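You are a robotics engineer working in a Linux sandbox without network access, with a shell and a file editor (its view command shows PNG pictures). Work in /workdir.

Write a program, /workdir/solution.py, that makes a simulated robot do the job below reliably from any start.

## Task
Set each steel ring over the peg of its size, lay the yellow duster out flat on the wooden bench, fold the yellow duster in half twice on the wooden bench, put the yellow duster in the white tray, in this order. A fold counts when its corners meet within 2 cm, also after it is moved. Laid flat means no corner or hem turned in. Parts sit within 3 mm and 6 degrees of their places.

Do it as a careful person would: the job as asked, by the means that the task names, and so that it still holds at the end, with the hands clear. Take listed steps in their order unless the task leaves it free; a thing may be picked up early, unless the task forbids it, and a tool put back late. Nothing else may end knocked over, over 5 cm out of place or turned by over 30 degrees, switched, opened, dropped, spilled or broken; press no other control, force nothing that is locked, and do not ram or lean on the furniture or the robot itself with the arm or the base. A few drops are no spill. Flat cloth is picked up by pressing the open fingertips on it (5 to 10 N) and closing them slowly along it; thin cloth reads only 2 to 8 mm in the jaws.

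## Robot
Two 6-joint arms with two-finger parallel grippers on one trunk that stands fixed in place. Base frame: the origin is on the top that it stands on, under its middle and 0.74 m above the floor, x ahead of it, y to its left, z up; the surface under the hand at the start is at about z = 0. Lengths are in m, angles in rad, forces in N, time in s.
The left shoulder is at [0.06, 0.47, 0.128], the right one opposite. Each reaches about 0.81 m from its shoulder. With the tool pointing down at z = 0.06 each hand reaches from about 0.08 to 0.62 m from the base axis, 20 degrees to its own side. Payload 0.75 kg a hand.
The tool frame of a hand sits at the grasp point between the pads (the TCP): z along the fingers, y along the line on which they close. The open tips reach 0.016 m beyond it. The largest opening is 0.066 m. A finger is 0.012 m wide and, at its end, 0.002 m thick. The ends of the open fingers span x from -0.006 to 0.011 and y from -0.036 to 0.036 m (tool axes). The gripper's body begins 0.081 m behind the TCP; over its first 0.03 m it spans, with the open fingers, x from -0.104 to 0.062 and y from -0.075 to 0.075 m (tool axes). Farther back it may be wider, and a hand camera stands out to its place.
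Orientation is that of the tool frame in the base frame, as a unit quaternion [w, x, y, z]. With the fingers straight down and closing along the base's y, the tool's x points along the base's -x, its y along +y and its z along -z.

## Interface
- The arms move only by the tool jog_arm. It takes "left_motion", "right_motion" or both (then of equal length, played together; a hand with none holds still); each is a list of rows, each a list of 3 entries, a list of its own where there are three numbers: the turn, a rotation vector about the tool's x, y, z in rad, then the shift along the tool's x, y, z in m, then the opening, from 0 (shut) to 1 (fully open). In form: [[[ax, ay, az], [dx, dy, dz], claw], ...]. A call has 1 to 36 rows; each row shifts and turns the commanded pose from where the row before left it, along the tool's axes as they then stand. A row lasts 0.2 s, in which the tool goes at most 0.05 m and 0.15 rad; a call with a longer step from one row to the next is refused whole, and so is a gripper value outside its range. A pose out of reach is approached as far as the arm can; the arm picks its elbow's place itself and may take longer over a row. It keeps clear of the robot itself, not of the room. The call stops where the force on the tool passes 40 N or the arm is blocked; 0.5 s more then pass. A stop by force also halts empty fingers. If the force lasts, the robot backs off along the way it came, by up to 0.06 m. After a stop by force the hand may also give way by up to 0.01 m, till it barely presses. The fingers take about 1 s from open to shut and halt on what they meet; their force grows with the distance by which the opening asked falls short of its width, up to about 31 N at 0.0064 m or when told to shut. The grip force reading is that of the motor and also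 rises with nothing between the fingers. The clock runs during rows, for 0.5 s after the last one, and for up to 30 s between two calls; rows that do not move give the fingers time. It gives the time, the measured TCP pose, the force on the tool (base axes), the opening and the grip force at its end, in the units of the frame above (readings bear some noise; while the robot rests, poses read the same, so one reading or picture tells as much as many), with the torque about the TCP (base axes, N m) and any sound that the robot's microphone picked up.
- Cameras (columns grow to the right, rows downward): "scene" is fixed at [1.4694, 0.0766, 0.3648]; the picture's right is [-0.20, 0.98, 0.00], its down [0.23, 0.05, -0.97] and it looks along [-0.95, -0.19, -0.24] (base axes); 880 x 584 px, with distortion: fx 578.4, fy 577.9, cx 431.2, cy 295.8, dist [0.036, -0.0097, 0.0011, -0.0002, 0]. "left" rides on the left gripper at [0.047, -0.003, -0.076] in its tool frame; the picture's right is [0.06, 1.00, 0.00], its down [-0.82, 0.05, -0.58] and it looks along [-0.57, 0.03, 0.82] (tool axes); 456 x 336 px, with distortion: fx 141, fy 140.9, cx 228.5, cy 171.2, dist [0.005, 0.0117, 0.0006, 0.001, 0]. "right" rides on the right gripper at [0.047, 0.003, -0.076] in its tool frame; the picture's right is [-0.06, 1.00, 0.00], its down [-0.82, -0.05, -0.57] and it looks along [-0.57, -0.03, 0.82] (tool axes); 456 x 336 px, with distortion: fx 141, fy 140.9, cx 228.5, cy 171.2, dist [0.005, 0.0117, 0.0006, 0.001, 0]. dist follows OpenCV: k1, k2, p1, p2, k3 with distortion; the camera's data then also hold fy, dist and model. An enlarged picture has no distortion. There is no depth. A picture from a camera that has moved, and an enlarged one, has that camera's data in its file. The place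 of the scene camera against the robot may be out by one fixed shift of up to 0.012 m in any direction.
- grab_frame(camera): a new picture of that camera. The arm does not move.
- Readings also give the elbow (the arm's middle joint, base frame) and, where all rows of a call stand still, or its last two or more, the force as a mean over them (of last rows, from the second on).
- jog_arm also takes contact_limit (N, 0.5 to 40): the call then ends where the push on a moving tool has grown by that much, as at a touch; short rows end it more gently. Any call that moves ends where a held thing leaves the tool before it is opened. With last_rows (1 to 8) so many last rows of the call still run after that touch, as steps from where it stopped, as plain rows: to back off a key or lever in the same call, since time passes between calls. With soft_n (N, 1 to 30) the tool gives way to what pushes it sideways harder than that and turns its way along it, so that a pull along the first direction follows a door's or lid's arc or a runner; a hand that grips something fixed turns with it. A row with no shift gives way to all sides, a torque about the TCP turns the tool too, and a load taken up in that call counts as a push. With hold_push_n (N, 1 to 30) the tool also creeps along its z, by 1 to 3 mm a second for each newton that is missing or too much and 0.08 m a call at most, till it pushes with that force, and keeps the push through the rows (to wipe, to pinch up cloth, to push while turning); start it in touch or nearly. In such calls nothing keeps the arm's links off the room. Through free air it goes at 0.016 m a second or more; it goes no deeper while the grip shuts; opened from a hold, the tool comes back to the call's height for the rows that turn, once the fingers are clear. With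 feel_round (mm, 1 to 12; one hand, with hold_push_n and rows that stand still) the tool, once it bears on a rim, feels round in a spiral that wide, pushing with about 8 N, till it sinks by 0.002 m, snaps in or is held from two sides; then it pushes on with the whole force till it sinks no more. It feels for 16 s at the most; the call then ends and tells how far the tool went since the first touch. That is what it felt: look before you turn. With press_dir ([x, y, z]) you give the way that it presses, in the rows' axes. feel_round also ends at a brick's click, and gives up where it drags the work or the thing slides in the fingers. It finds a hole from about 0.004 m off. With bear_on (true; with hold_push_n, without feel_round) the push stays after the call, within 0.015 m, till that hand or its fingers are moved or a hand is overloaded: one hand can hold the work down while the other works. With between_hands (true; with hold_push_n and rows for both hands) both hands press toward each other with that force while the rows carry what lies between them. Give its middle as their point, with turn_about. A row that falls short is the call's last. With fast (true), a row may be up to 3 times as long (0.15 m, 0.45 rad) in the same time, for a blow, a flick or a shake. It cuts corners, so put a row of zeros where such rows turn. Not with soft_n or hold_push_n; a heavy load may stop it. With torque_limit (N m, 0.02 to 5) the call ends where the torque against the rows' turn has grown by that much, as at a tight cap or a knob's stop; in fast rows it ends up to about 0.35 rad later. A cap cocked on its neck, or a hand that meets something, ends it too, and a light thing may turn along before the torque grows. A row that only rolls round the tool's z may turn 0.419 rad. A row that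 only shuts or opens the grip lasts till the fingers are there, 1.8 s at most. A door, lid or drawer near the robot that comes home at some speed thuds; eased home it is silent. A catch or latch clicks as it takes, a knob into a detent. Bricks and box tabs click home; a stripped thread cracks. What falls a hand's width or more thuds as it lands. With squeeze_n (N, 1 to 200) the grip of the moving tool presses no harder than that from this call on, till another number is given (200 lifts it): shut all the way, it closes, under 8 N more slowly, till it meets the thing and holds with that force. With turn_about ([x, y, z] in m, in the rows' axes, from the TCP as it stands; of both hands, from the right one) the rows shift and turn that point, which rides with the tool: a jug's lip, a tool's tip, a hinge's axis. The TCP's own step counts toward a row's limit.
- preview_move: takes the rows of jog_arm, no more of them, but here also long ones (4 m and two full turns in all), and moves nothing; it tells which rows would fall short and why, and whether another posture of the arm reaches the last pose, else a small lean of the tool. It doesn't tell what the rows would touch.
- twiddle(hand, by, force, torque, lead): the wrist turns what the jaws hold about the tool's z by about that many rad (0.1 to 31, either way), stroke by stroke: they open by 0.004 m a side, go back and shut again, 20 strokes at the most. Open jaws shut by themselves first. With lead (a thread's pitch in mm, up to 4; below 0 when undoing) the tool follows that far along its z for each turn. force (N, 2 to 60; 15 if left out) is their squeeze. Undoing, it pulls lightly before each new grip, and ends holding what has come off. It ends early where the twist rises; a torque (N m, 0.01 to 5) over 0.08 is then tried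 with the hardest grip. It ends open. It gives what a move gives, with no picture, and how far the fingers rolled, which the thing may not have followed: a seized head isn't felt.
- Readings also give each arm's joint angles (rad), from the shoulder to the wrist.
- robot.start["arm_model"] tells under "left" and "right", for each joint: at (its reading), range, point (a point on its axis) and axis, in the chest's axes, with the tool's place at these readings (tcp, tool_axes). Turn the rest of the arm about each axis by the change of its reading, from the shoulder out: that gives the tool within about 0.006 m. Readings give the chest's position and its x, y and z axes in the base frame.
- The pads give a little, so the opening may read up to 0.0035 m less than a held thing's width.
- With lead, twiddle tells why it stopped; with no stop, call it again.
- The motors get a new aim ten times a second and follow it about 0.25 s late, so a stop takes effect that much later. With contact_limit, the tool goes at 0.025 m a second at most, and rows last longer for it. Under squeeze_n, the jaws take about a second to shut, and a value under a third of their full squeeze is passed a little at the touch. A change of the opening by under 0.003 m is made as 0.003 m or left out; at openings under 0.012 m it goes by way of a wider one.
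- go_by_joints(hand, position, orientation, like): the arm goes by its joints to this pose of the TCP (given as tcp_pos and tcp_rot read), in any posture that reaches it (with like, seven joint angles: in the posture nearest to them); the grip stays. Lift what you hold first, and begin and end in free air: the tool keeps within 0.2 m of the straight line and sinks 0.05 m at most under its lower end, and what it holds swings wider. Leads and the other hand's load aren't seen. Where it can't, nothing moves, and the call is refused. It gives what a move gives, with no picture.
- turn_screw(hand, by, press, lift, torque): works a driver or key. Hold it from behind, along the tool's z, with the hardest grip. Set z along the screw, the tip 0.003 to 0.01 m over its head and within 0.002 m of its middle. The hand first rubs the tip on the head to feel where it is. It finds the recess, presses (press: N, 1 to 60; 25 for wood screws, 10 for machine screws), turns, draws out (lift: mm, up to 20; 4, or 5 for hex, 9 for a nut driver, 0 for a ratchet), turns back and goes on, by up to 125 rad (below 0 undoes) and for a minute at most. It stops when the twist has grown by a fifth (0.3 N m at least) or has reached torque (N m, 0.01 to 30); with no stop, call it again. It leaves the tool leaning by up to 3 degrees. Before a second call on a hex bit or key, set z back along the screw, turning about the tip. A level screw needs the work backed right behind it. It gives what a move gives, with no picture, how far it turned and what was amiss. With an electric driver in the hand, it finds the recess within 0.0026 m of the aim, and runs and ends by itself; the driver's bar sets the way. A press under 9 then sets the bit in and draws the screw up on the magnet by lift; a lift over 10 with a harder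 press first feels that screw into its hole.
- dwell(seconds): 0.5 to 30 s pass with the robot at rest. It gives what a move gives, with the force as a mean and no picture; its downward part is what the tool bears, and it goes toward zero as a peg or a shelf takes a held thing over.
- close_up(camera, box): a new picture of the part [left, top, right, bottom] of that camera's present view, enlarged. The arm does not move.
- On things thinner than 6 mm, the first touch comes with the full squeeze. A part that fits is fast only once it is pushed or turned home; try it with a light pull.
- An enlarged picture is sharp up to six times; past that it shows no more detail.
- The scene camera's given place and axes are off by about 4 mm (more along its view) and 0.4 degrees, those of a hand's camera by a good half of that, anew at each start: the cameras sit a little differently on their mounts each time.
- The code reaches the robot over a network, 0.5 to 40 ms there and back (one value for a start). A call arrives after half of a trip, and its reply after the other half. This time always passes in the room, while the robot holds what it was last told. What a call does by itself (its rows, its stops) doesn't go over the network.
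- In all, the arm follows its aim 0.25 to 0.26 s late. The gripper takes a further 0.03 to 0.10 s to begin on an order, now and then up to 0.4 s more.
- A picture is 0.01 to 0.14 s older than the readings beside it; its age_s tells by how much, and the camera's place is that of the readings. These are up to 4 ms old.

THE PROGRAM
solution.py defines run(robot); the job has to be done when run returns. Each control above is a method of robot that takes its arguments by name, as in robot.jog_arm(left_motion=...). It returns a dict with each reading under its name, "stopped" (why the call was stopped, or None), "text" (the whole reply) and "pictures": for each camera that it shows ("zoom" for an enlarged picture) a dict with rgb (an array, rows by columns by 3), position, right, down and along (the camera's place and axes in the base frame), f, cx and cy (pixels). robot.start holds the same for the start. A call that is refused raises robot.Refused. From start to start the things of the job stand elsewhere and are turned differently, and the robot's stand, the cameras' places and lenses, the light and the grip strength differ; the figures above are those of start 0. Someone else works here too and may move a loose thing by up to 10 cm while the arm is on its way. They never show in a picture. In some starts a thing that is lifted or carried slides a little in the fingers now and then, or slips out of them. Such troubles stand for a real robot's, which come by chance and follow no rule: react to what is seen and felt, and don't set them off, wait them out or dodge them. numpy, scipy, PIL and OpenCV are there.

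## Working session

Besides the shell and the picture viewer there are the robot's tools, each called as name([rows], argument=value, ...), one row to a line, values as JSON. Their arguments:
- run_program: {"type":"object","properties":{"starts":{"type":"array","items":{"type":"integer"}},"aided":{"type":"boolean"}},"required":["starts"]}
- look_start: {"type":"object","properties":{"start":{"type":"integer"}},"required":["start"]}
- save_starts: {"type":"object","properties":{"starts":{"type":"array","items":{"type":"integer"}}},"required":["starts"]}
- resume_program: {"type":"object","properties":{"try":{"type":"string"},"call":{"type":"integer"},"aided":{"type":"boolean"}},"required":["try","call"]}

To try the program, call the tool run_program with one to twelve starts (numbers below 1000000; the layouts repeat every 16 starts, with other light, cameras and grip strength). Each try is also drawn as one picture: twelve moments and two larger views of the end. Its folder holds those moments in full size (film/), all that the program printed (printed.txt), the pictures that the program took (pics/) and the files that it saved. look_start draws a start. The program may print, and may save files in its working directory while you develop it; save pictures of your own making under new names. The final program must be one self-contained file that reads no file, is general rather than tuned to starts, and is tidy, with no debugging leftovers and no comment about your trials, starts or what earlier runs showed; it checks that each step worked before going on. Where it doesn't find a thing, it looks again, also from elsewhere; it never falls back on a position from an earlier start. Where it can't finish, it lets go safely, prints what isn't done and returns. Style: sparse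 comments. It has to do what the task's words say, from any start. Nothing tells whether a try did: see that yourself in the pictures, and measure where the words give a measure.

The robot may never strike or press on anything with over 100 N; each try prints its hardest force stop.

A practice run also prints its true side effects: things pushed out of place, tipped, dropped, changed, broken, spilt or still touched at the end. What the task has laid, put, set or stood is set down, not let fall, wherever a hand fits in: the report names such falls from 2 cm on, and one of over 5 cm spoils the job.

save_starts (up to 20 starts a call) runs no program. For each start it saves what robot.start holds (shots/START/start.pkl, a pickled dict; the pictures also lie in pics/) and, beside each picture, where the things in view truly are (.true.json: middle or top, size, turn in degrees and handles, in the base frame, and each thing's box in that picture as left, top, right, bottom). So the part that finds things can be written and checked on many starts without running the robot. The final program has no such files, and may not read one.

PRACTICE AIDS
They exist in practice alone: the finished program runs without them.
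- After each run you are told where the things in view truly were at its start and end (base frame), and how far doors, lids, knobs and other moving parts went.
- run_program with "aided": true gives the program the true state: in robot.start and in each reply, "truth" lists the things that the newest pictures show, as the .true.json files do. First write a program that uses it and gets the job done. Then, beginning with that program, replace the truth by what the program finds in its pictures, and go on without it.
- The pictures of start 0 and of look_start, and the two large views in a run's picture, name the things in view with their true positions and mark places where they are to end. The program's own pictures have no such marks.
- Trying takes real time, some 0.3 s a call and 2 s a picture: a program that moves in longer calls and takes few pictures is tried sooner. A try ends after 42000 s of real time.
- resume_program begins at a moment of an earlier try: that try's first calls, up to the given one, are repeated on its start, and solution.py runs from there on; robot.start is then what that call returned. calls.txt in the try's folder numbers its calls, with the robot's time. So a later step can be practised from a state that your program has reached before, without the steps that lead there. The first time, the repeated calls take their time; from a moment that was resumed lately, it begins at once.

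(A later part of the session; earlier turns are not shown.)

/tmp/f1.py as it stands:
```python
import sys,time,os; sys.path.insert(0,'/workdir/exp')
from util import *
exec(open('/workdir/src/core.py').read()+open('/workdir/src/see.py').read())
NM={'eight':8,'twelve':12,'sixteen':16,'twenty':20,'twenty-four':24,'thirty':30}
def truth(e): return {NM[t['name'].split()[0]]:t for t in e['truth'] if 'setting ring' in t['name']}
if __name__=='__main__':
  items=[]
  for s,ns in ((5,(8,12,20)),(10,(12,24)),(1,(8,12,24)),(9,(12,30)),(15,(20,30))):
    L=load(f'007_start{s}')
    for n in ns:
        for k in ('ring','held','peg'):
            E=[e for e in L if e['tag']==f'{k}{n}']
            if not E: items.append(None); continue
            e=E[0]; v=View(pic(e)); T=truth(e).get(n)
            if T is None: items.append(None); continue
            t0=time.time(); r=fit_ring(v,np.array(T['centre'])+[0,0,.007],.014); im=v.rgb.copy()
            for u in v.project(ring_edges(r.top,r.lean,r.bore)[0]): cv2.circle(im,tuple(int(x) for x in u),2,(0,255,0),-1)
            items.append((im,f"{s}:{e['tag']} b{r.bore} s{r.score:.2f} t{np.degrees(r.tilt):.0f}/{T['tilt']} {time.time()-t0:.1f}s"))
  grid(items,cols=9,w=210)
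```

View /tmp/a.png

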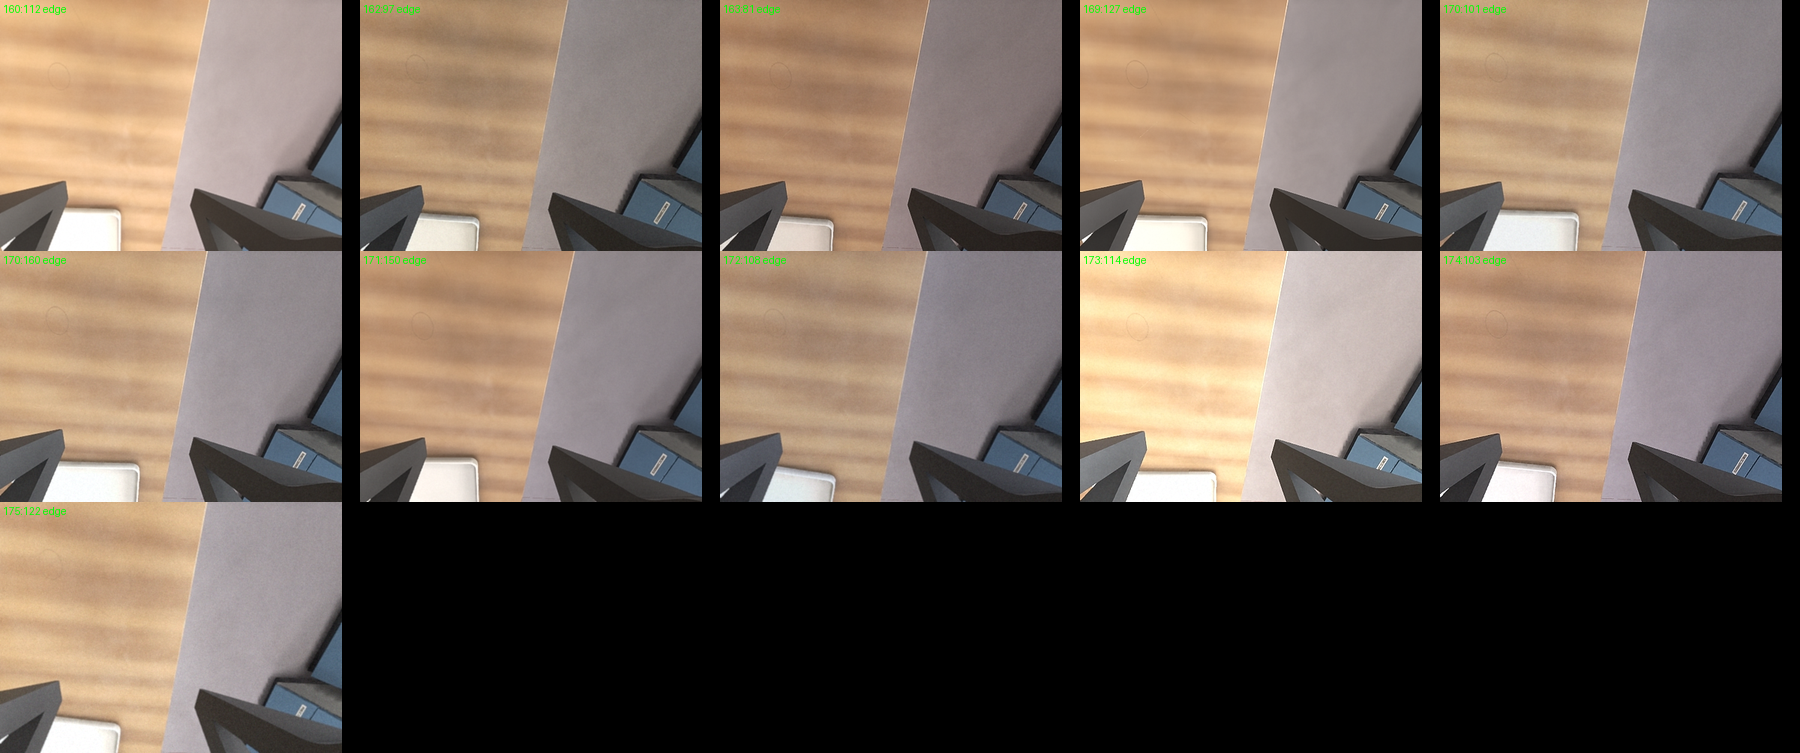

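```bash
cd /workdir && cat exp/seq.py; python3 exp/seq.py runs/030_start16{0,1,2,3,8,9} runs/030_start17{0,1,2,3,4,5} | cut -c1-900
```

```text
import sys,re,ast,numpy as np
for run in sys.argv[1:]:
    out=[]
    for l in open(run+'/log.txt'):
        if l.startswith('SEATED'): out.append('S%d'%(l.split('}')[0].count(',')+1 if '{' in l else 0))
        if l.startswith('SHEET'): cur=re.match(r'SHEET t=(\d+) folds (\d)',l)
        if l.startswith('DUSTER sheet'):
            c=np.array(ast.literal_eval(re.search(r'own (\[\[.*?\]\])',l).group(1))); D=np.linalg.norm(c[:,None]-c,axis=2)
            f=int(cur.group(2)); x='' if not f else '{%d}'%D.max() if f==2 else '{%d,%d}'%tuple(np.sort(D[np.triu_indices(4,1)])[:2])
            out.append(f"{l.split()[3][1:]}{x}")
        if l.startswith('PINCH'): out.append(dict(first='q',trail='t',apex='a',pair='p',middle='m',fold1='F',fold2='G',stow='S',again='A')[l.split()[1]]+('!' if 'FAIL' in l else '')+(l.split()[-2] if l.split()[1] in('fold2','stow') else ''))
        if l.startswith('IRON'): out.append('i')
        if l.startswith('SHORT'): out.append('short')
        if l.startswith('TROUBLE') and out: out.append('<'+' '.join(l.split()[1:])[-14:]+'>')
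        if l.startswith('DONE'): out.append('DONE@%d\n     '%float(l.split()[2]))
    s=' '.join(out); s=re.sub(r'(p|F) \1(?=[ \n])',r'\1',s); s=re.sub(r'(<[^>]*> )\1+',lambda m:m.group(1)+'x%d '%(len(m.group(0))//len(m.group(1))),s); s=re.sub(r'(?<=\bi) (?=i)','',s).replace('q t a','qta')
    print(run.split('start')[-1],s)
160 S6 .23 qta ii .98 i .99 p ii .0 F .5{4,18} .46{4,21} <hem was missed> .46{4,21} <hem was missed> .46{4,21} m .26 q short .39 q short .36 q
161 S6 .27 qta .55 q t <d corner shows> .36 qta ii .86 p ii .96 i .96 p ii .98
162 S6 .26 qta ii .96 p ii .99 F .52{6,10} .45{5,10} <hem was missed> .45{5,10} <hem was missed> .45{5,10} m .37 qta ii .98 i .97
163 S6 .26 qta ii .96 F .51{15,21} .48{16,24} <hem was missed> .47{16,24} <hem was missed> .47{16,24} m .42 qta ii .75 p ii .93 p! p p
168 S6 .24 qta i .5 q short .22 q short .25 qta ii .82 p p
169 S6 .27 qta .86 qta ii .97 p ii .99 F .51{6,11} .47{7,12} <hem was missed> .47{7,12} <hem was missed> .47{7,12} m .32
170 S6 .28 qta ii .99 F .52{7,10} .46{6,22} <hem was missed> .46{6,22} <hem was missed> .46{6,22} m .32 qta ii .98 F .5{7,25}
171 S6 .26 q! q short .37 qta ii .98 i .98 p ii .0 i .0 p ii .99 F .5{11,25} .47{11,25} <hem was missed>
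172 S6 .28 q short .36 q t <d corner shows> .47 p ii .85 p ii .99 F .5{9,12} .46{11,12} <hem was missed> .46{11,12} <hem was missed> .46{11,12} m .34 q <0.19 0.12 0. ]> .47 p ii .97
173 S6 .28 qta ii .92 p ii .0 F .51{8,12} .47{9,12} <hem was missed> .47{9,12} <hem was missed> .47{9,12} m .26 qta
174 S6 .26 qta ii .93 p ii .99 F .51{8,8} .48{8,10} <hem was missed> .48{8,10} <hem was missed> .48{8,10} m .3 qta ii .49
175 S6 .25 q short .36 p ii .53 p ii .97 i .99 p ii .0 F .51{21,21} .47{21,24} <hem was missed> .47{21,24} <hem was missed> .47{21,24} m .24 q short .43 q
```

```bash
cd /workdir && cat src/rings.py
```

```text
GRASP = np.array([0.0, 0.0, 0.010])
RED = -0.22
TURNED = 2.45
SEARCH = (("right", (0.53, -0.26), 1.3), ("right", (0.3, -0.15), 0.3), ("right", (0.57, -0.17), None),
          ("right", (0.4, -0.03), None), ("left", (0.52, -0.1), -1.4), ("left", (0.3, 0.0), -0.6),
          ("left", (0.62, 0.04), None), ("right", (0.69, -0.13), TURNED), ("right", (0.71, -0.25), TURNED),
          ("right", (0.68, -0.03), TURNED), ("right", (0.2, -0.1), None), ("right", (0.55, -0.42), -0.9),
          ("left", (0.4, 0.22), None))


class Held:
    """A ring in the jaws: its middle in tool axes, and the tool's tilt that makes it level."""

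    def __init__(self, hand, ring):
        pose = hand.now
        rot = axes_of(pose)
        axis = ring.axis @ rot
        self.bore = ring.bore
        self.middle = (ring.middle - pose[:3]) @ rot
        self.tilt = np.arctan2(-axis[0], -axis[2])


class Rings:
    """Finds the rings and sets each over its peg."""

    def __init__(self, body):
        self.body = body
        self.survey = Survey(body.hands)
        self.stand = None
        self.loose = {}
        self.seated = set()
        self.axes = dict.fromkeys(BORES, UP)
        self.unseen = dict.fromkeys(BORES, 0)
        self.tried = {bore: [] for bore in BORES}

    def missing(self):
        return [bore for bore in BORES if bore not in self.seated]

    def run(self):
        for count in range(32):
            if not self.missing():
                return
            if DEV['t'] > DEV.get('simlimit', 1e9): return  # dev
            try:
                if self.stand is None or not self.loose:
                    self.search(*((1, 0.012) if count else (6, 0.05)))
                self.fetch(min(self.loose, key=self.effort))
            except Trouble as trouble:
                pass  # PRINT
                log('TROUBLE', trouble)  # dev

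    def effort(self, bore):
        return norm(self.loose[bore].place[:3] - self.body.right.shoulder) + 0.1 * len(self.tried[bore])

    @contextmanager
    def watching(self, hand, point, distance, yaw=None):
        """Holds the camera over a point. Turned round, the hand sees a far one from above, between its fingers."""
        body, bearing = self.body, hand.bearing(point)
        if yaw != TURNED:
            body.alone(hand, hand.pose(point, yaw, spot=eye(distance, 0.24 - distance / 4)), 0.8 * distance - 0.05, grip=JAW, hold=1)
            yield
            return
        way = [hand.pose(at(hand.shoulder + 0.46 * level(bearing), 0.2), bearing + swing) for swing in (0.0, TURNED)]
        point = at(hand.shoulder + limited(at(point - hand.shoulder, 0.0), 0.715), point[2])
        pose = hand.pose(point, bearing + TURNED, spot=eye(0.25, 0.9), spare=0.02, give=BOTH)
        body.alone(hand, way[0], 0.2, grip=JAW)
        body.move({hand: [way[1], pose]}, hold=2)
        try:
            yield
        finally:
            body.move({hand: way[::-1]})

    def search(self, least, slack):
        """Looks over the bench until the stand and a ring are known."""
        looks = list(SEARCH)
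        for count, (side, place, yaw) in enumerate(looks):
            if count >= least + len(looks) - len(SEARCH) and self.stand and self.loose:
                return
            hand, centre = getattr(self.body, side), at(place, 0.0)
            with suppress(Trouble):
                with self.watching(hand, centre, 0.35, yaw):
                    DEV['tag'] = 'survey'  # dev
                    view = self.body.picture(hand, centre, 1.4)
                    for top in self.spots(view, centre, 0.3, 0.34 if least > 1 else 0.24)[:8]:
                        DEV['tag'] = 'spot'  # dev
                        close = self.body.picture(hand, top, min(6.0, 24 * norm(top - view.pos)))
                        self.note(close, fit_ring(close, top, 0.005 if least > 1 else 0.009, self.missing()), slack)
                self.survey.solve()
                view.locate()
                pegs = self.see_stand(view, centre, slack)
                self.survey.solve()
                if pegs and self.stand is None and len(looks) < len(SEARCH) + 3:
                    looks.insert(count + 1, ("right", np.mean(pegs, 0), 1.3))
            dev_marks(self)  # dev
        if self.stand is None or not self.loose:
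            raise Trouble("the stand or the rings are not to be seen")

    def spots(self, view, centre, half, least=0.3):
        """Tops of what may be rings, apart from those that are done."""
        tops = []
        for top in spot_rings(view, centre, half, least):
            raised = view.ground(view.project(top), SEAT + THICK)
            pegs = [bore for bore in BORES if self.stand and norm(raised - peg_top(self.stand.place, bore)) < 0.016]
            if not self.seated.intersection(pegs) and view.clear(top + 0.011 * ROUND).all():
                tops.append(raised if pegs else top)
        return tops

    def see_stand(self, view, centre, slack):
        """Keeps a sighting of the row of pegs if it is plain which is which; gives the tops that showed."""
        fits = {bore: fit_peg(view, top, bore, 0.004) for bore, top in spot_pegs(view, centre, 0.3).items()}
        tops = {bore: top for bore, (top, score) in fits.items() if score > 0.5}
        log('   pegs', {b: round(float(s), 2) for b, (t, s) in fits.items()})  # dev
        if len(tops) >= 4:
            first, last = max(tops), min(tops)
            yaw = heading(tops[last] - tops[first])
            place = np.r_[tops[first] - PEG_PLACE[first] * level(yaw), yaw]
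            off = np.inf if self.stand is None else norm((place - self.stand.place)[:2])
            whole = len(tops) >= 5 and (first, last) == (BORES[0], BORES[-1])
            if whole and off > 1.5 * slack:
                self.stand = Mark(place, PEG_TOP, 0.0003)
            if whole or off < min(0.025, 1.5 * slack):
                for bore, top in tops.items():
                    self.survey.add(view, self.stand, top, PEG_PLACE[bore])
        return list(tops.values())

    def note(self, view, ring, slack):
        """Keeps a sighting of a ring; False if it is a poor one or the ring is on its peg."""
        log('   ring', ring.bore, ring.top, round(np.degrees(ring.tilt)), round(ring.score, 2))  # dev
        if ring.score < 0.62 or view.clear(ring.top + ROUND * OUTER[ring.bore] / 2).mean() < 0.9:
            return False
        if self.stand and self.sits(view, ring):
            self.seated.add(ring.bore)
            self.loose.pop(ring.bore, None)
            return False
        mark = self.loose.get(ring.bore)
        if mark is None or norm(mark.place[:3] - ring.top) > slack:
            rivals = [bore for bore, other in self.loose.items() if norm(other.place[:3] - ring.top) < 0.025]
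            if (mark or rivals) and norm(ring.top - view.pos) > 0.42:
                return False
            self.loose = {bore: other for bore, other in self.loose.items() if bore not in rivals}
            mark = self.loose[ring.bore] = Mark(np.r_[ring.top, 0.0], THICK + BOARD / 2 if ring.top[2] < 0.036 else ring.top[2], 0.006)
        self.survey.add(view, mark, ring.top, ranged=True)
        self.axes[ring.bore] = ring.axis
        return True

    def sits(self, view, ring, peg=None, leeway=0.004):
        peg = peg_top(self.stand.place, ring.bore) if peg is None else peg
        off = norm((view.ground(view.project(ring.top), SEAT + THICK) - peg)[:2])
        return off < leeway and ring.tilt < 0.15 and ring.top[2] < SEAT + THICK + 0.011

    def fetch(self, bore):
        body, top = self.body, self.loose[bore].place[:3]

        def lean(hand):
            try:
                return hand.pose(top, spot=GRASP, spare=0.003)[4]
            except Trouble:
                return np.pi

        hand = body.right if lean(body.right) <= max(0.7, lean(body.left)) else body.left
        view, ring = self.inspect(hand, bore)
        held = self.grasp(hand, view, ring)
        try:
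            if hand is body.right and self.seat(hand, held):
                return
        except Trouble:
            self.stage(hand, held)
            raise
        self.stage(hand, held)

    def inspect(self, hand, bore):
        """A last close look at a ring, which follows it if it has been moved."""
        mark = self.loose.pop(bore)
        top = mark.place[:3]
        for _ in range(3):
            lean = self.axes[bore] @ level(hand.bearing(top))
            averted = lean > (0.15 if self.tried[bore] else 0.3)
            turned = norm((top - hand.shoulder)[:2]) > (0.64 if lean < 0.5 else 0.4) and averted != self.unseen[bore] % 2
            with self.watching(hand, top, 0.17, TURNED if turned else None):
                DEV['tag'] = f'ring{bore}'  # dev
                view = self.body.picture(hand, top, 5.0 if turned else 3.0)
                ring = fit_ring(view, top, 0.009, self.missing())
                rest = THICK + self.ground_under(view, ring, ring.top[2])
                if ring.tilt < 0.1 and ring.top[2] > rest + 0.011 and abs((ring.top - self.stand.place[:3]) @ level(self.stand.place[3] + np.pi / 2)) > 0.05:
                    # A level ring beside the stand cannot float: it is a larger one, lower down.
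                    top = view.ground(view.project(ring.top), rest)
                    ring = fit_ring(view, top, 0.005, self.missing())
                found = ring.score > 0.62 and abs(ring.top[2] - top[2]) < 0.012
                wide = None if found else self.body.picture(hand, top, 1.2)
            if found:
                if ring.bore == bore:
                    self.loose[bore] = mark
                if not self.note(view, ring, 0.007):
                    raise Trouble("that ring needs no moving")
                mark = self.loose.pop(ring.bore)
                self.survey.solve()
                rest = THICK + self.ground_under(view, ring, mark.place[2])
                rests = ring.tilt < 0.1 and abs(mark.place[2] - rest) < 0.011
                if rests:
                    mark.height, mark.leeway = rest, 0.0005
                    self.survey.solve()
                view.locate()
                return view, Ring(mark.place[:3], ring.lean * (not rests), ring.bore, ring.score)
            spots = [spot for spot in self.spots(wide, top, 0.15)
                     if all(norm(spot - other.place[:3]) > 0.025 for other in self.loose.values())]
            if not spots:
                break
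            top = min(spots, key=lambda spot: norm(spot - top))
        self.unseen[bore] += 1
        raise Trouble(f"the {bore} mm ring is not where it was")

    @staticmethod
    def ground_under(view, ring, z):
        """Height of what a level ring lies on, told by the colour round it."""
        around = ring.top - THICK * UP + ROUND * (OUTER[ring.bore] / 2 + 0.008)
        red = (yellowness(view.sample(view.logs, view.project(around))) < RED).mean()
        return BOARD * (red > 0.55 or (red > 0.15 and z > THICK + BOARD / 2))

    def clutter(self, view, centre, half, boards):
        """Places round a point, and which of them something stands on."""
        places, logs, valid = view.plan(centre, half)
        hue = yellowness(logs)
        taken = valid & ((hue > 0.35) | (boards & (hue < RED)))
        for bore, mark in self.loose.items():
            taken |= norm((places - mark.place[:3])[..., :2]) < OUTER[bore] / 2 + 0.003
        if self.stand and centre[2] < SEAT:
            along = (places - self.stand.place[:3]) @ turn(self.stand.place[3] * UP)
            taken |= (abs(along[..., 0] - 0.12) < 0.162) & (abs(along[..., 1]) < 0.035 - 0.05 * along[..., 0])
        return places, taken

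    def grasp(self, hand, view, ring):
        body = self.body
        radius = OUTER[ring.bore] / 2
        opening = min(JAW, 2 * radius + 0.02)
        places, taken = self.clutter(view, at(ring.middle, max(0.0, ring.middle[2] - THICK / 2)), 0.06, ring.middle[2] < 0.013)
        wanted = body.right.pose(peg_top(self.stand.place, ring.bore) + 0.03 * UP, spot=GRASP)[4]
        choices = []
        for swing in np.radians(np.arange(-90, 91, 10)):
            yaw = hand.bearing(ring.middle) + swing
            ahead, aside = ring.axis @ level(yaw), ring.axis @ level(yaw + np.pi / 2)
            tilt = np.clip(wanted - np.arcsin(ahead), -0.45, 0.6)
            try:
                pose = hand.pose(ring.middle + (0.002 + 0.003 * ring.tilt) * UP, yaw, tilt, GRASP, 0.006)
            except Trouble:
                continue
            local = abs((places - ring.middle) @ turn(yaw * UP))
            fingers = (local[..., 0] < 0.011) & (local[..., 1] > radius) & (local[..., 1] < opening / 2 + 0.007)
            cost = 6 * taken[fingers].mean() + 0.25 * swing ** 2 + 3 * abs(aside) + 3 * abs(pose[4] - tilt)
            cost += sum(np.cos(yaw - tried) ** 6 for tried in self.tried[ring.bore][-3:])
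            choices.append((cost + 20 * max(0.0, abs(pose[4]) - 0.85), pose))
        if not choices:
            raise Trouble(f"the {ring.bore} mm ring is out of reach")
        pose = min(choices, key=lambda choice: choice[0])[1]
        dev_grasp(hand, ring, pose)  # dev
        body.ease({hand: moved(pose, (0.016 + radius * np.sin(ring.tilt) / 2) * UP)}, 0.0025, grip=opening)
        for push in range(3):
            if hand.now[2] < pose[2] + 0.002 or (push and hand.force[2] > 9):
                break
            body.shift(hand, (pose[2] - hand.now[2]) * UP, speed=0.06)
        if hand.now[2] < pose[2] + 0.006 + 0.008 * ring.tilt:
            body.move({hand: hand.aim}, grip=0.0)
            if -0.004 < hand.width - 2 * radius < 0.0013:
                held = Held(hand, ring)
                body.rise(hand, hand.now[2] + 0.02)
                return held
            body.move({hand: hand.aim}, grip=opening)
        body.rise(hand, pose[2] + 0.035)
        self.tried[ring.bore].append(pose[3])
        self.loose[ring.bore] = Mark(np.r_[ring.top, 0.0], ring.top[2], 0.006)
        raise Trouble(f"the {ring.bore} mm ring was not gripped well")

    @staticmethod
    def check_grip(hand, held):
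        if hand.width < OUTER[held.bore] - 0.008:
            raise Trouble(f"the {held.bore} mm ring slipped out")

    def stage(self, hand, held):
        """Sets a held ring down on free bench, where the right hand can take it squarely."""
        body, centre = self.body, np.array([0.26, -0.04, 0.0])
        if hand.width < 0.015:
            return
        tilt = np.clip(held.tilt, -0.4, 0.85)
        body.alone(hand, hand.pose(at(centre, 0.05) + 0.07 * level(hand.bearing(centre)), tilt=tilt, spot=held.middle), 0.1)
        self.check_grip(hand, held)
        DEV['tag'] = 'stage'  # dev
        view = body.picture(hand, centre, 1.0)
        places, taken = self.clutter(view, centre, 0.12, True)
        for top in spot_rings(view, centre, 0.14):
            taken |= norm(places - top) < 0.03
        room = np.minimum(cv2.distanceTransform((~taken).astype(np.uint8), cv2.DIST_L2, 5) * GRID, 0.06)
        spot = places[np.unravel_index((room - 0.3 * norm(places - centre)).argmax(), room.shape)]
        lowest = THICK / 2 + OUTER[held.bore] / 2 * abs(np.sin(tilt - held.tilt))
        pose = hand.pose(at(spot, lowest + 0.008), tilt=tilt, spot=held.middle, spare=0.003)
        body.move({hand: moved(pose, 0.05 * UP)})
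        body.ease({hand: pose}, 0.006)
        body.shift(hand, -0.007 * UP)
        body.move({hand: hand.aim}, grip=OUTER[held.bore] + 0.016)
        body.rise(hand, hand.now[2] + 0.03)
        self.loose[held.bore] = Mark(np.r_[at(spot, THICK), 0.0], THICK, 0.006)

    def sight(self, hand, held):
        """Measures the peg and the held ring in one picture."""
        top = peg_top(self.stand.place, held.bore)
        self.body.travel({hand: hand.pose(top, tilt=held.tilt, spot=eye(0.14, -0.02))}, 0.1, hold=1)
        self.check_grip(hand, held)
        rot = axes_of(hand.now)
        guess = hand.now[:3] + rot @ held.middle + THICK / 2 * UP
        DEV['tag'] = f'peg{held.bore}'  # dev
        view = self.body.picture(hand, 0.35 * top + 0.65 * guess, 2.2)
        peg, score = fit_peg(view, top, held.bore, 0.008)
        log('   peg', (peg - top) * 1000, round(score, 2))  # dev
        if score < 0.45:
            self.stand, stand = None, self.stand
            self.see_stand(self.body.picture(hand, top, 1.0), top, 0.0)
            raise Trouble(f"the {held.bore} mm peg is not where it was")
        if norm(peg - top) > 0.004:
            self.stand = Mark(self.stand.place + np.r_[peg - top, 0.0], PEG_TOP, 0.0003)
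        self.survey.add(view, self.stand, peg, PEG_PLACE[held.bore])
        self.survey.solve()
        pixel = view.project(peg)
        view.locate()
        ring = fit_ring(view, guess, 0.009, [held.bore], 0.004, known=True)
        peg = view.ground(pixel, PEG_TOP)
        dev_held(hand, held, ring, peg)  # dev
        if ring.score < 0.3:
            raise Trouble(f"the {held.bore} mm ring is not to be seen in the jaws")
        return peg, Held(hand, ring)

    def seat(self, hand, held):
        """Brings a held ring down over its peg. False if it has to be gripped anew."""
        body, drift = self.body, np.zeros(3)
        for dither in (-0.0004, -0.0015, 0.0008):
            top = peg_top(self.stand.place, held.bore)
            if not -0.3 < held.tilt < 0.6 or hand.pose(top + 0.025 * UP, None, held.tilt, held.middle, 0.003)[4] > held.tilt + 0.05:
                return False
            peg, seen = self.sight(hand, held)
            held.middle = seen.middle
            held.tilt += (seen.tilt - held.tilt) * (1.0 if abs(seen.tilt - held.tilt) > 0.05 else 0.7)
            over = peg + (THICK / 2 + 0.004) * UP + dither * level(hand.bearing(peg))
            goal = hand.pose(over - drift, None, held.tilt, held.middle, 0.003)
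            if goal[4] > held.tilt + 0.05 or held.tilt > 0.7:
                return False
            body.ease({hand: goal}, 0.0009)
            self.check_grip(hand, held)
            dev_over(self, hand, held, peg)  # dev
            width = hand.width
            for step in (0.008, 0.006, 0.005, 0.004, 0.004):
                body.shift(hand, -step * UP)
                sunk, astray = goal[2] - hand.now[2], at(hand.now - goal, 0.0)
                log('   sunk', (hand.now - goal) * 1000)  # dev
                if sunk < 0.005 and norm(astray - drift) > 0.003:
                    drift = 0.6 * astray
                    break
                if sunk > 0.0155 or hand.force[2] > 11:
                    break
            if sunk > (0.0132 if hand.width > width - 0.0015 else 0.015):
                body.move({hand: hand.aim}, grip=OUTER[held.bore] + 0.012)
                self.confirm(hand, held.bore, peg)
                return True
            body.rise(hand, goal[2] + 0.012)
        return False

    def confirm(self, hand, bore, peg):
        top = at(peg, SEAT + THICK)
        self.body.move({hand: [moved(hand.aim, 0.045 * UP), hand.pose(top, tilt=0.2, spot=eye(0.16, 0.25))]}, hold=1)
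        DEV['tag'] = f'placed{bore}'  # dev
        view = self.body.picture(hand, top, 3.0)
        ring = fit_ring(view, top, 0.012, [bore], known=True)
        dev_placed(view, ring, peg)  # dev
        if ring.score > 0.35 and self.sits(view, ring, peg):
            self.seated.add(bore)
        else:
            self.loose[bore] = Mark(np.r_[ring.top, 0.0], ring.top[2], 0.006)
```

```bash
cd /workdir && cat exp/f1.py; for s in 160 162 163 169 170 171 172 173 174 175; do echo "== $s"; grep -E "^(MEASURE|PINCH fold1|DUSTER (sheet|hang fold1|down fold1))" runs/030_start$s/log.txt | awk '/^MEASURE 0/{m=$0} /^PINCH fold1/{if(m){print m; m=""}; print; f=1} /hang fold1|down fold1/{print} /^DUSTER sheet/{if(f){print; f=0}} /^MEASURE 1/{if(!k)print; k=1}' | cut -c1-235 | sed 's/sides \[[^]]*\] diag.*//; s/moved.*own/own/' ; done
```

```text
import sys,re,ast,numpy as np,glob
np.set_printoptions(suppress=True,linewidth=200)
for run in sys.argv[1:]:
    flat=None; m=None; pin=[]
    for l in open(run+'/log.txt'):
        if l.startswith('SHEET'): f=int(re.match(r'SHEET t=(\d+) folds (\d)',l).group(2))
        if l.startswith('MEASURE 0'): m=re.search(r'blunt (\[.*?\])',l).group(1)
        if l.startswith('PINCH fold1'): pin.append(l.split()[-2])
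        if l.startswith('DUSTER sheet'):
            c=np.array(ast.literal_eval(re.search(r'own (\[\[.*?\]\])',l).group(1)))
            if f==0: flat=c; pin=[]
            elif f==1 and flat is not None:
                mid=flat.mean(0); ang=np.arctan2(flat[:,1]-mid[1],flat[:,0]-mid[0]); o=np.argsort(ang)  # NR FR FL NL
                F=flat[o]; Cc=c[o]
                ax=(Cc[2]+Cc[3]-Cc[0]-Cc[1])[:2]; ax=ax/np.linalg.norm(ax); R=np.array([[ax[1],-ax[0]],ax])
                print(run[5:8],run.split('start')[-1],'NRown',o[0],'blunt',m,'z',F[:,2],'diag %d'%(np.linalg.norm(F[0]-F[2])-np.linalg.norm(F[1]-F[3])),'w',pin,'up-low R',(R@(Cc[0]-Cc[1])[:2]).round(),'L',(R@(Cc[3]-Cc[2])[:2]).round(),'z',Cc[:,2]); flat=None
== 160
MEASURE 0 blunt [-1, 0, 2, 10] sides [295, 294, 293, 294] dents [1, 1, 1, 1] own [2, 3, 0, 1] z [1, 1, 1, 14] err [[3, 2], [2, 0], [4, -3], [-5, 6]]
PINCH fold1 left 45 off [2.4 0.3 1.4] roll 4/-6 tilt 0.00 F 11.0 w 1.8 OK
PINCH fold1 right 45 off [-0.6  1.9  3.4] roll 0/4 tilt 0.00 F 9.0 w 1.8 OK
DUSTER hang fold1 open 0.1 top 0.183 own [[153, 252, 38], [126, 242, 44], [140, -48, 30], [145, -44, 28]] 
DUSTER down fold1 open 0.47 top 0.033 own [[282, 250, 1], [280, 239, 15], [272, -49, 1], [282, -48, 1]] 
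DUSTER sheet open 0.5 top 0.015 own [[282, 250, 1], [286, 239, 15], [278, -50, 2], [282, -48, 1]] 
MEASURE 1 blunt [1, 2, 3, 5] sides [147, 296, 146, 296] dents [1, 1, 1, 1] moved [[-1, -1], [0, -2], [-1, 1], [-1, 0]]
== 162
MEASURE 0 blunt [2, 1, 3, 1] sides [291, 291, 294, 293] dents [1, 1, 2, 2] own [3, 2, 1, 0] z [1, 1, 2, 2] err [[-4, 2], [-4, 3], [-3, 1], [-7, 0]]
PINCH fold1 left 45 off [-0.2  0.8 -0. ] roll 1/-6 tilt 0.00 F 10.4 w 2.3 OK
PINCH fold1 right 45 off [-2.6  0.3 -0.6] roll -6/4 tilt 0.00 F 9.2 w 2.3 OK
DUSTER hang fold1 open 0.08 top 0.185 own [[151, 251, 39], [153, 244, 39], [148, -50, 39], [149, -42, 37]] 
DUSTER down fold1 open 0.46 top 0.035 own [[282, 249, 1], [285, 242, 1], [289, -53, 4], [281, -45, 2]] 
DUSTER sheet open 0.52 top 0.013 own [[282, 248, 1], [285, 242, 1], [289, -53, 4], [282, -46, 1]] 
MEASURE 1 blunt [5, 3, 0, 2] sides [146, 295, 144, 297] dents [1, 1, 1, 1] moved [[1, 0], [-1, 0], [-1, 0], [0, 0]]
== 163
MEASURE 0 blunt [-1, 6, -2, 2] sides [286, 286, 289, 285] dents [1, 1, 1, 1] own [2, 3, 0, 1] z [8, 5, 6, 1] err [[11, -1], [6, 0], [-1, 0], [3, 1]]
PINCH fold1 left 45 off [1.4 0.2 3. ] roll 3/-6 tilt 0.00 F 8.5 w 2.0 OK
PINCH fold1 right 45 off [-0.5  0.7  3.2] roll 2/4 tilt 0.00 F 8.1 w 1.7 OK
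DUSTER hang fold1 open 0.09 top 0.18 own [[151, 263, 56], [138, 245, 36], [144, -43, 18], [155, -25, 24]] 
DUSTER down fold1 open 0.47 top 0.032 own [[307, 259, 1], [269, 237, 1], [272, -53, 4], [284, -33, 1]] 
DUSTER sheet open 0.51 top 0.015 own [[308, 259, 1], [292, 244, 1], [278, -47, 3], [284, -33, 1]] 
MEASURE 1 blunt [2, 2, 3, 10] sides [144, 300, 143, 303] dents [2, 2, 2, 1] moved [[0, 0], [0, 0], [0, 1], [0, 0]]
== 169
MEASURE 0 blunt [3, 3, 5, -1] sides [291, 293, 291, 293] dents [1, 1, 1, 1] own [3, 0, 1, 2] z [2, 9, 6, 1] err [[0, -2], [0, -3], [0, 4], [0, -4]]
PINCH fold1 left 45 off [0.5 1.2 0.5] roll 7/-7 tilt 0.00 F 12.9 w 1.9 OK
PINCH fold1 right 45 off [ 0.2 -0.2 -0.3] roll 1/4 tilt 0.00 F 8.4 w 1.9 OK
DUSTER hang fold1 open 0.07 top 0.185 own [[149, 13, 24], [149, 301, 39], [131, 314, 41], [143, 19, 24]] 
DUSTER down fold1 open 0.45 top 0.034 own [[291, 2, 1], [280, 293, 1], [280, 304, 7], [283, 11, 4]] 
DUSTER sheet open 0.51 top 0.009 own [[290, 2, 1], [281, 293, 1], [281, 302, 8], [288, 8, 3]] 
MEASURE 1 blunt [3, 2, 1, 1] sides [146, 297, 146, 297] dents [2, 1, 1, 2] moved [[1, -1], [1, -1], [1, 1], [0, 0]]
== 170
MEASURE 0 blunt [-1, 2, 6, 5] sides [292, 292, 295, 291] dents [3, 1, 1, 2] own [0, 1, 2, 3] z [5, 1, 1, 6] err [[-1, 4], [1, 5], [1, 5], [-3, 6]]
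PINCH fold1 left 45 off [ 0.9 -0.5  1.8] roll -0/-6 tilt 0.00 F 8.1 w 2.0 OK
PINCH fold1 right 45 off [-0.9  1.   3.1] roll -0/4 tilt 0.00 F 8.6 w 2.0 OK
DUSTER hang fold1 open 0.09 top 0.18 own [[136, -48, 23], [144, -40, 20], [150, 251, 38], [138, 242, 36]] 
DUSTER down fold1 open 0.46 top 0.033 own [[279, -53, 6], [281, -48, 2], [281, 245, 1], [277, 237, 7]] 
DUSTER sheet open 0.52 top 0.01 own [[279, -53, 6], [282, -48, 2], [282, 245, 1], [278, 237, 7]] 
MEASURE 1 blunt [1, 3, 5, 6] sides [146, 298, 146, 298] dents [1, 1, 0, 0] moved [[1, 0], [1, -1], [1, 1], [-1, 0]]
MEASURE 0 blunt [3, 6, 10, 0] sides [296, 292, 291, 294] dents [1, 1, 1, 2] own [3, 2, 1, 0] z [6, 4, 11, 6] err [[-4, 0], [1, 0], [3, 11], [-2, 0]]
PINCH fold1 left 45 off [-0.3 -0.4  1.8] roll -2/-6 tilt 0.00 F 12.2 w 1.7 OK
PINCH fold1 right 45 off [-2.1  0.6  2.9] roll -2/5 tilt 0.00 F 9.6 w 2.0 OK
DUSTER hang fold1 open 0.07 top 0.183 own [[135, 256, 36], [150, 245, 43], [155, -38, 24], [146, -39, 20]] 
DUSTER down fold1 open 0.45 top 0.034 own [[277, 246, 8], [296, 230, 1], [281, -47, 1], [275, -48, 6]] 
DUSTER sheet open 0.5 top 0.011 own [[278, 246, 9], [296, 230, 1], [281, -47, 1], [275, -48, 6]] 
== 171
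MEASURE 0 blunt [-2, 3, 3, 3] sides [296, 292, 293, 294] dents [1, 2, 1, 2] own [2, 3, 0, 1] z [2, 1, 1, 1] err [[3, 3], [3, 2], [3, 0], [2, 4]]
PINCH fold1 left 45 off [ 0.  -0.7  1.4] roll -1/-6 tilt 0.00 F 11.0 w 2.1 OK
PINCH fold1 right 45 off [0.4 0.2 1.1] roll 1/4 tilt 0.00 F 8.1 w 2.0 OK
DUSTER hang fold1 open 0.09 top 0.184 own [[147, 261, 56], [131, 245, 36], [134, -45, 24], [137, -29, 31]] 
DUSTER down fold1 open 0.47 top 0.036 own [[310, 259, 4], [274, 244, 1], [270, -50, 5], [279, -37, 3]] 
DUSTER sheet open 0.5 top 0.014 own [[311, 259, 3], [288, 249, 1], [274, -46, 7], [280, -36, 5]] 
MEASURE 1 blunt [0, 2, 2, 8] sides [144, 298, 145, 301] dents [1, 2, 2, 2] moved [[0, -1], [-2, 0], [-1, 0], [-1, 0]]
== 172
MEASURE 0 blunt [4, 5, 2, 0] sides [289, 287, 294, 293] dents [1, 2, 1, 2] own [1, 0, 3, 2] z [7, 1, 8, 1] err [[4, -3], [6, 1], [4, 2], [2, -3]]
PINCH fold1 left 45 off [2.4 1.  0.7] roll 8/-6 tilt 0.00 F 11.3 w 2.1 OK
PINCH fold1 right 45 off [-0.7 -0.1  0.7] roll -2/4 tilt 0.00 F 10.2 w 1.9 OK
DUSTER hang fold1 open 0.09 top 0.184 own [[145, -38, 29], [133, -34, 24], [142, 257, 44], [149, 250, 39]] 
DUSTER down fold1 open 0.43 top 0.037 own [[285, -47, 1], [277, -40, 7], [288, 250, 8], [284, 245, 1]] 
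DUSTER sheet open 0.5 top 0.01 own [[284, -46, 1], [276, -39, 7], [288, 249, 9], [284, 245, 1]] 
MEASURE 1 blunt [6, 1, 1, 2] sides [144, 294, 145, 292] dents [1, 2, 0, 1] moved [[0, 1], [-1, -1], [1, -1], [0, 0]]
== 173
MEASURE 0 blunt [4, 0, 4, 0] sides [293, 291, 295, 293] dents [1, 1, 0, 1] own [1, 0, 3, 2] z [6, 6, 1, 1] err [[-3, -2], [-1, -1], [3, -1], [0, -5]]
PINCH fold1 left 45 off [ 0.8 -1.1  1.7] roll 5/-6 tilt 0.00 F 11.4 w 2.0 OK
PINCH fold1 right 45 off [-0.7  0.3 -0.9] roll 1/4 tilt 0.00 F 8.6 w 2.0 OK
DUSTER hang fold1 open 0.08 top 0.184 own [[148, -45, 31], [132, -37, 28], [141, 257, 41], [144, 245, 40]] 
DUSTER down fold1 open 0.47 top 0.033 own [[283, -49, 1], [273, -40, 11], [274, 254, 1], [280, 244, 1]] 
DUSTER sheet open 0.51 top 0.013 own [[284, -50, 1], [280, -44, 11], [277, 251, 1], [281, 243, 1]] 
MEASURE 1 blunt [5, 2, 1, 1] sides [147, 296, 146, 297] dents [1, 1, 1, 0] moved [[1, -1], [-1, -2], [-1, -1], [-1, -1]]
== 174
MEASURE 0 blunt [2, 1, 2, -1] sides [294, 291, 293, 292] dents [1, 2, 1, 2] own [1, 0, 3, 2] z [1, 6, 1, 1] err [[1, 0], [0, 1], [2, -1], [-1, -5]]
PINCH fold1 left 45 off [1.1 0.4 0.6] roll 3/-6 tilt 0.00 F 11.2 w 1.8 OK
PINCH fold1 right 45 off [-0.3  2.6  1.9] roll 1/5 tilt 0.00 F 9.9 w 1.8 OK
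DUSTER hang fold1 open 0.08 top 0.183 own [[144, -44, 20], [136, -38, 19], [130, 258, 39], [148, 248, 36]] 
DUSTER down fold1 open 0.45 top 0.034 own [[278, -50, 1], [273, -45, 7], [280, 252, 1], [283, 245, 1]] 
DUSTER sheet open 0.51 top 0.013 own [[278, -49, 1], [274, -44, 7], [281, 253, 1], [283, 245, 1]] 
MEASURE 1 blunt [4, 2, 2, 1] sides [147, 296, 146, 296] dents [0, 0, 1, 1] moved [[0, 0], [-1, -1], [0, 0], [0, 0]]
== 175
MEASURE 0 blunt [0, 5, 3, 5] sides [294, 294, 292, 292] dents [2, 1, 1, 1] own [0, 1, 2, 3] z [4, 1, 6, 7] err [[-9, 5], [-3, -1], [-5, 1], [-7, 2]]
PINCH fold1 left 45 off [ 1.  -0.4 -0.3] roll 5/-6 tilt 0.00 F 9.3 w 2.0 OK
PINCH fold1 right 45 off [-0.2  1.1 -0.2] roll 4/5 tilt 0.00 F 8.6 w 2.0 OK
DUSTER hang fold1 open 0.11 top 0.186 own [[137, -58, 55], [143, -33, 40], [144, 256, 62], [135, 234, 42]] 
DUSTER down fold1 open 0.46 top 0.034 own [[302, -59, 8], [291, -34, 10], [313, 258, 1], [280, 235, 7]] 
DUSTER sheet open 0.51 top 0.015 own [[299, -52, 9], [290, -33, 10], [313, 258, 1], [300, 242, 8]] 
MEASURE 1 blunt [7, 4, 3, 9] sides [146, 299, 144, 303] dents [2, 1, 1, 1] moved [[0, 0], [1, -1], [-1, 0], [0, 0]]
```

```bash
cd /workdir && grep -n "HELD 8\|OVER 8\|sunk\|TROUBLE\|PLACED 8\|GRASP right 8\|peg \[" runs/030_start168/log.txt | awk -F: '$1<400' | cut -c1-200 | sed -n 1,70p
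```

```text
103:TROUBLE the 24 mm ring is not where it was
119:   peg [0.5523 0.7081 0.    ] 0.88
130:   sunk [ 0.3739  0.1553 -8.5574  5.977   1.699   0.0296]
132:   sunk [  0.2813   0.1192 -14.3566   7.296    1.7267  -0.1625]
134:   sunk [  0.1876   0.0891 -19.0559   6.7945   1.7118  -0.3227]
157:   peg [ 0.9618 -0.3052  0.    ] 0.6
168:   sunk [-0.3278  0.4383 -7.7688 -3.4171  0.2827 -5.7403]
170:   sunk [ -0.41     0.3663 -14.0579  -1.6362   0.2811  -6.153 ]
172:   sunk [ -0.3842   0.5242 -16.7318  -4.4715   2.6259  -4.7471]
192:   peg [0.0596 0.0446 0.    ] 0.82
206:   sunk [-0.1863  0.9567 -7.4705  3.2756  0.0548 -6.932 ]
208:   sunk [ -0.0761   1.2225 -13.5319   0.1222   0.5412  -3.0143]
210:   sunk [ -0.1765   1.6929 -18.9108   1.4359   0.8121  -1.1894]
220:GRASP right 8 [ 0.692  -0.1688  0.017 ] tilt 0 swing 0 tool 30 err [3.  5.2 0. ] 0
230:   peg [0.0518 1.7045 0.    ] 0.79
232:HELD 8 score 0.81 was [ 3.6  2.2 11.6] 30.8 seen [ 4.1  0.5 10.4] 30.8 lean [-1.7  2.5] relerr [-2.1 -0.8  0.3] ringz 0.3 tilt 3
242:OVER 8 [ 1.7  1.  11. ] 0
244:   sunk [ 0.9917  0.3048 -5.1743 -5.8071 -0.3899  2.8916]
246:   sunk [ 1.8055  0.7016 -5.9309 -3.94    7.9689  3.3279]
248:   sunk [ 2.8082  1.1278 -7.0111 -1.365  14.1664  1.7874]
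253:   peg [-0.7649 -1.9353  0.    ] 0.77
255:HELD 8 score 0.36 was [ 4.1  0.5 10.4] 30.8 seen [3.1 1.1 8.1] 34.0 lean [-1.8  3.9] relerr [-1.6  1.8  2.7] ringz 2.7 tilt 13
265:OVER 8 [ 0.7 -3.   9. ] 9
267:   sunk [ 0.8533  1.4635 -5.9667 -0.5587  2.9113  2.2964]
269:   sunk [  0.9683   1.0983 -11.1655  -0.9227   1.0236   2.3208]
271:   sunk [  1.069    1.0709 -11.5605  -0.9531   2.9262   2.0547]
273:   sunk [  1.2731   1.2149 -11.9446   1.7274   7.2226   0.6259]
275:   sunk [  2.2924   1.4298 -12.3043   3.7291  13.6786   1.1927]
280:   peg [-8.5064  5.7375  0.    ] 0.14
293:TROUBLE the 8 mm peg is not where it was
319:GRASP right 8 [ 0.262  -0.04    0.0071] tilt 0 swing 0 tool 21 err [2.  3.  0.1] 0
332:   peg [ 2.0974 -0.3779  0.    ] 0.78
334:HELD 8 score 0.82 was [ 1.6 -8.  12.2] 21.0 seen [ 1.2 -0.2 12.1] 20.4 lean [ 0.7 -6.3] relerr [-3.6  1.  -0.5] ringz -0.5 tilt 6
344:OVER 8 [ 2.7 -1.  12. ] 1
346:   sunk [ 1.2691  0.375  -0.5803  0.0956  8.5175 -1.5019]
351:   peg [2.4051 0.5844 0.    ] 0.78
353:HELD 8 score 0.85 was [ 1.2 -0.2 12.1] 20.6 seen [ 1.5 -0.4 11.4] 20.8 lean [ 0.4 -4.8] relerr [-3.1  0.5 -1.1] ringz -1.1 tilt 5
363:OVER 8 [ 1.7  0.  16. ] 1
365:   sunk [ 0.6461  0.8985  0.7203 -7.8173 11.7562  5.3629]
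367:   sunk [ 1.9489  1.343   0.3587 -8.0676 20.1454  6.5835]
372:   peg [3.7344 0.9639 0.    ] 0.78
374:HELD 8 score 0.83 was [ 1.5 -0.4 11.4] 20.7 seen [ 1.7 -0.3 11.2] 21.0 lean [ 0.7 -5.1] relerr [-3.1 -0.3 -0.6] ringz -0.6 tilt 5
384:OVER 8 [ 3.7  1.  17. ] 0
386:   sunk [ 0.6641  0.6448  2.1449  0.4947 11.845   1.5435]
388:   sunk [ 2.4631  0.9555  0.8903 -2.0467 24.176   2.7505]
390:   sunk [ 3.8593  1.5292  1.0034 -1.6207 30.3952  2.0552]
```

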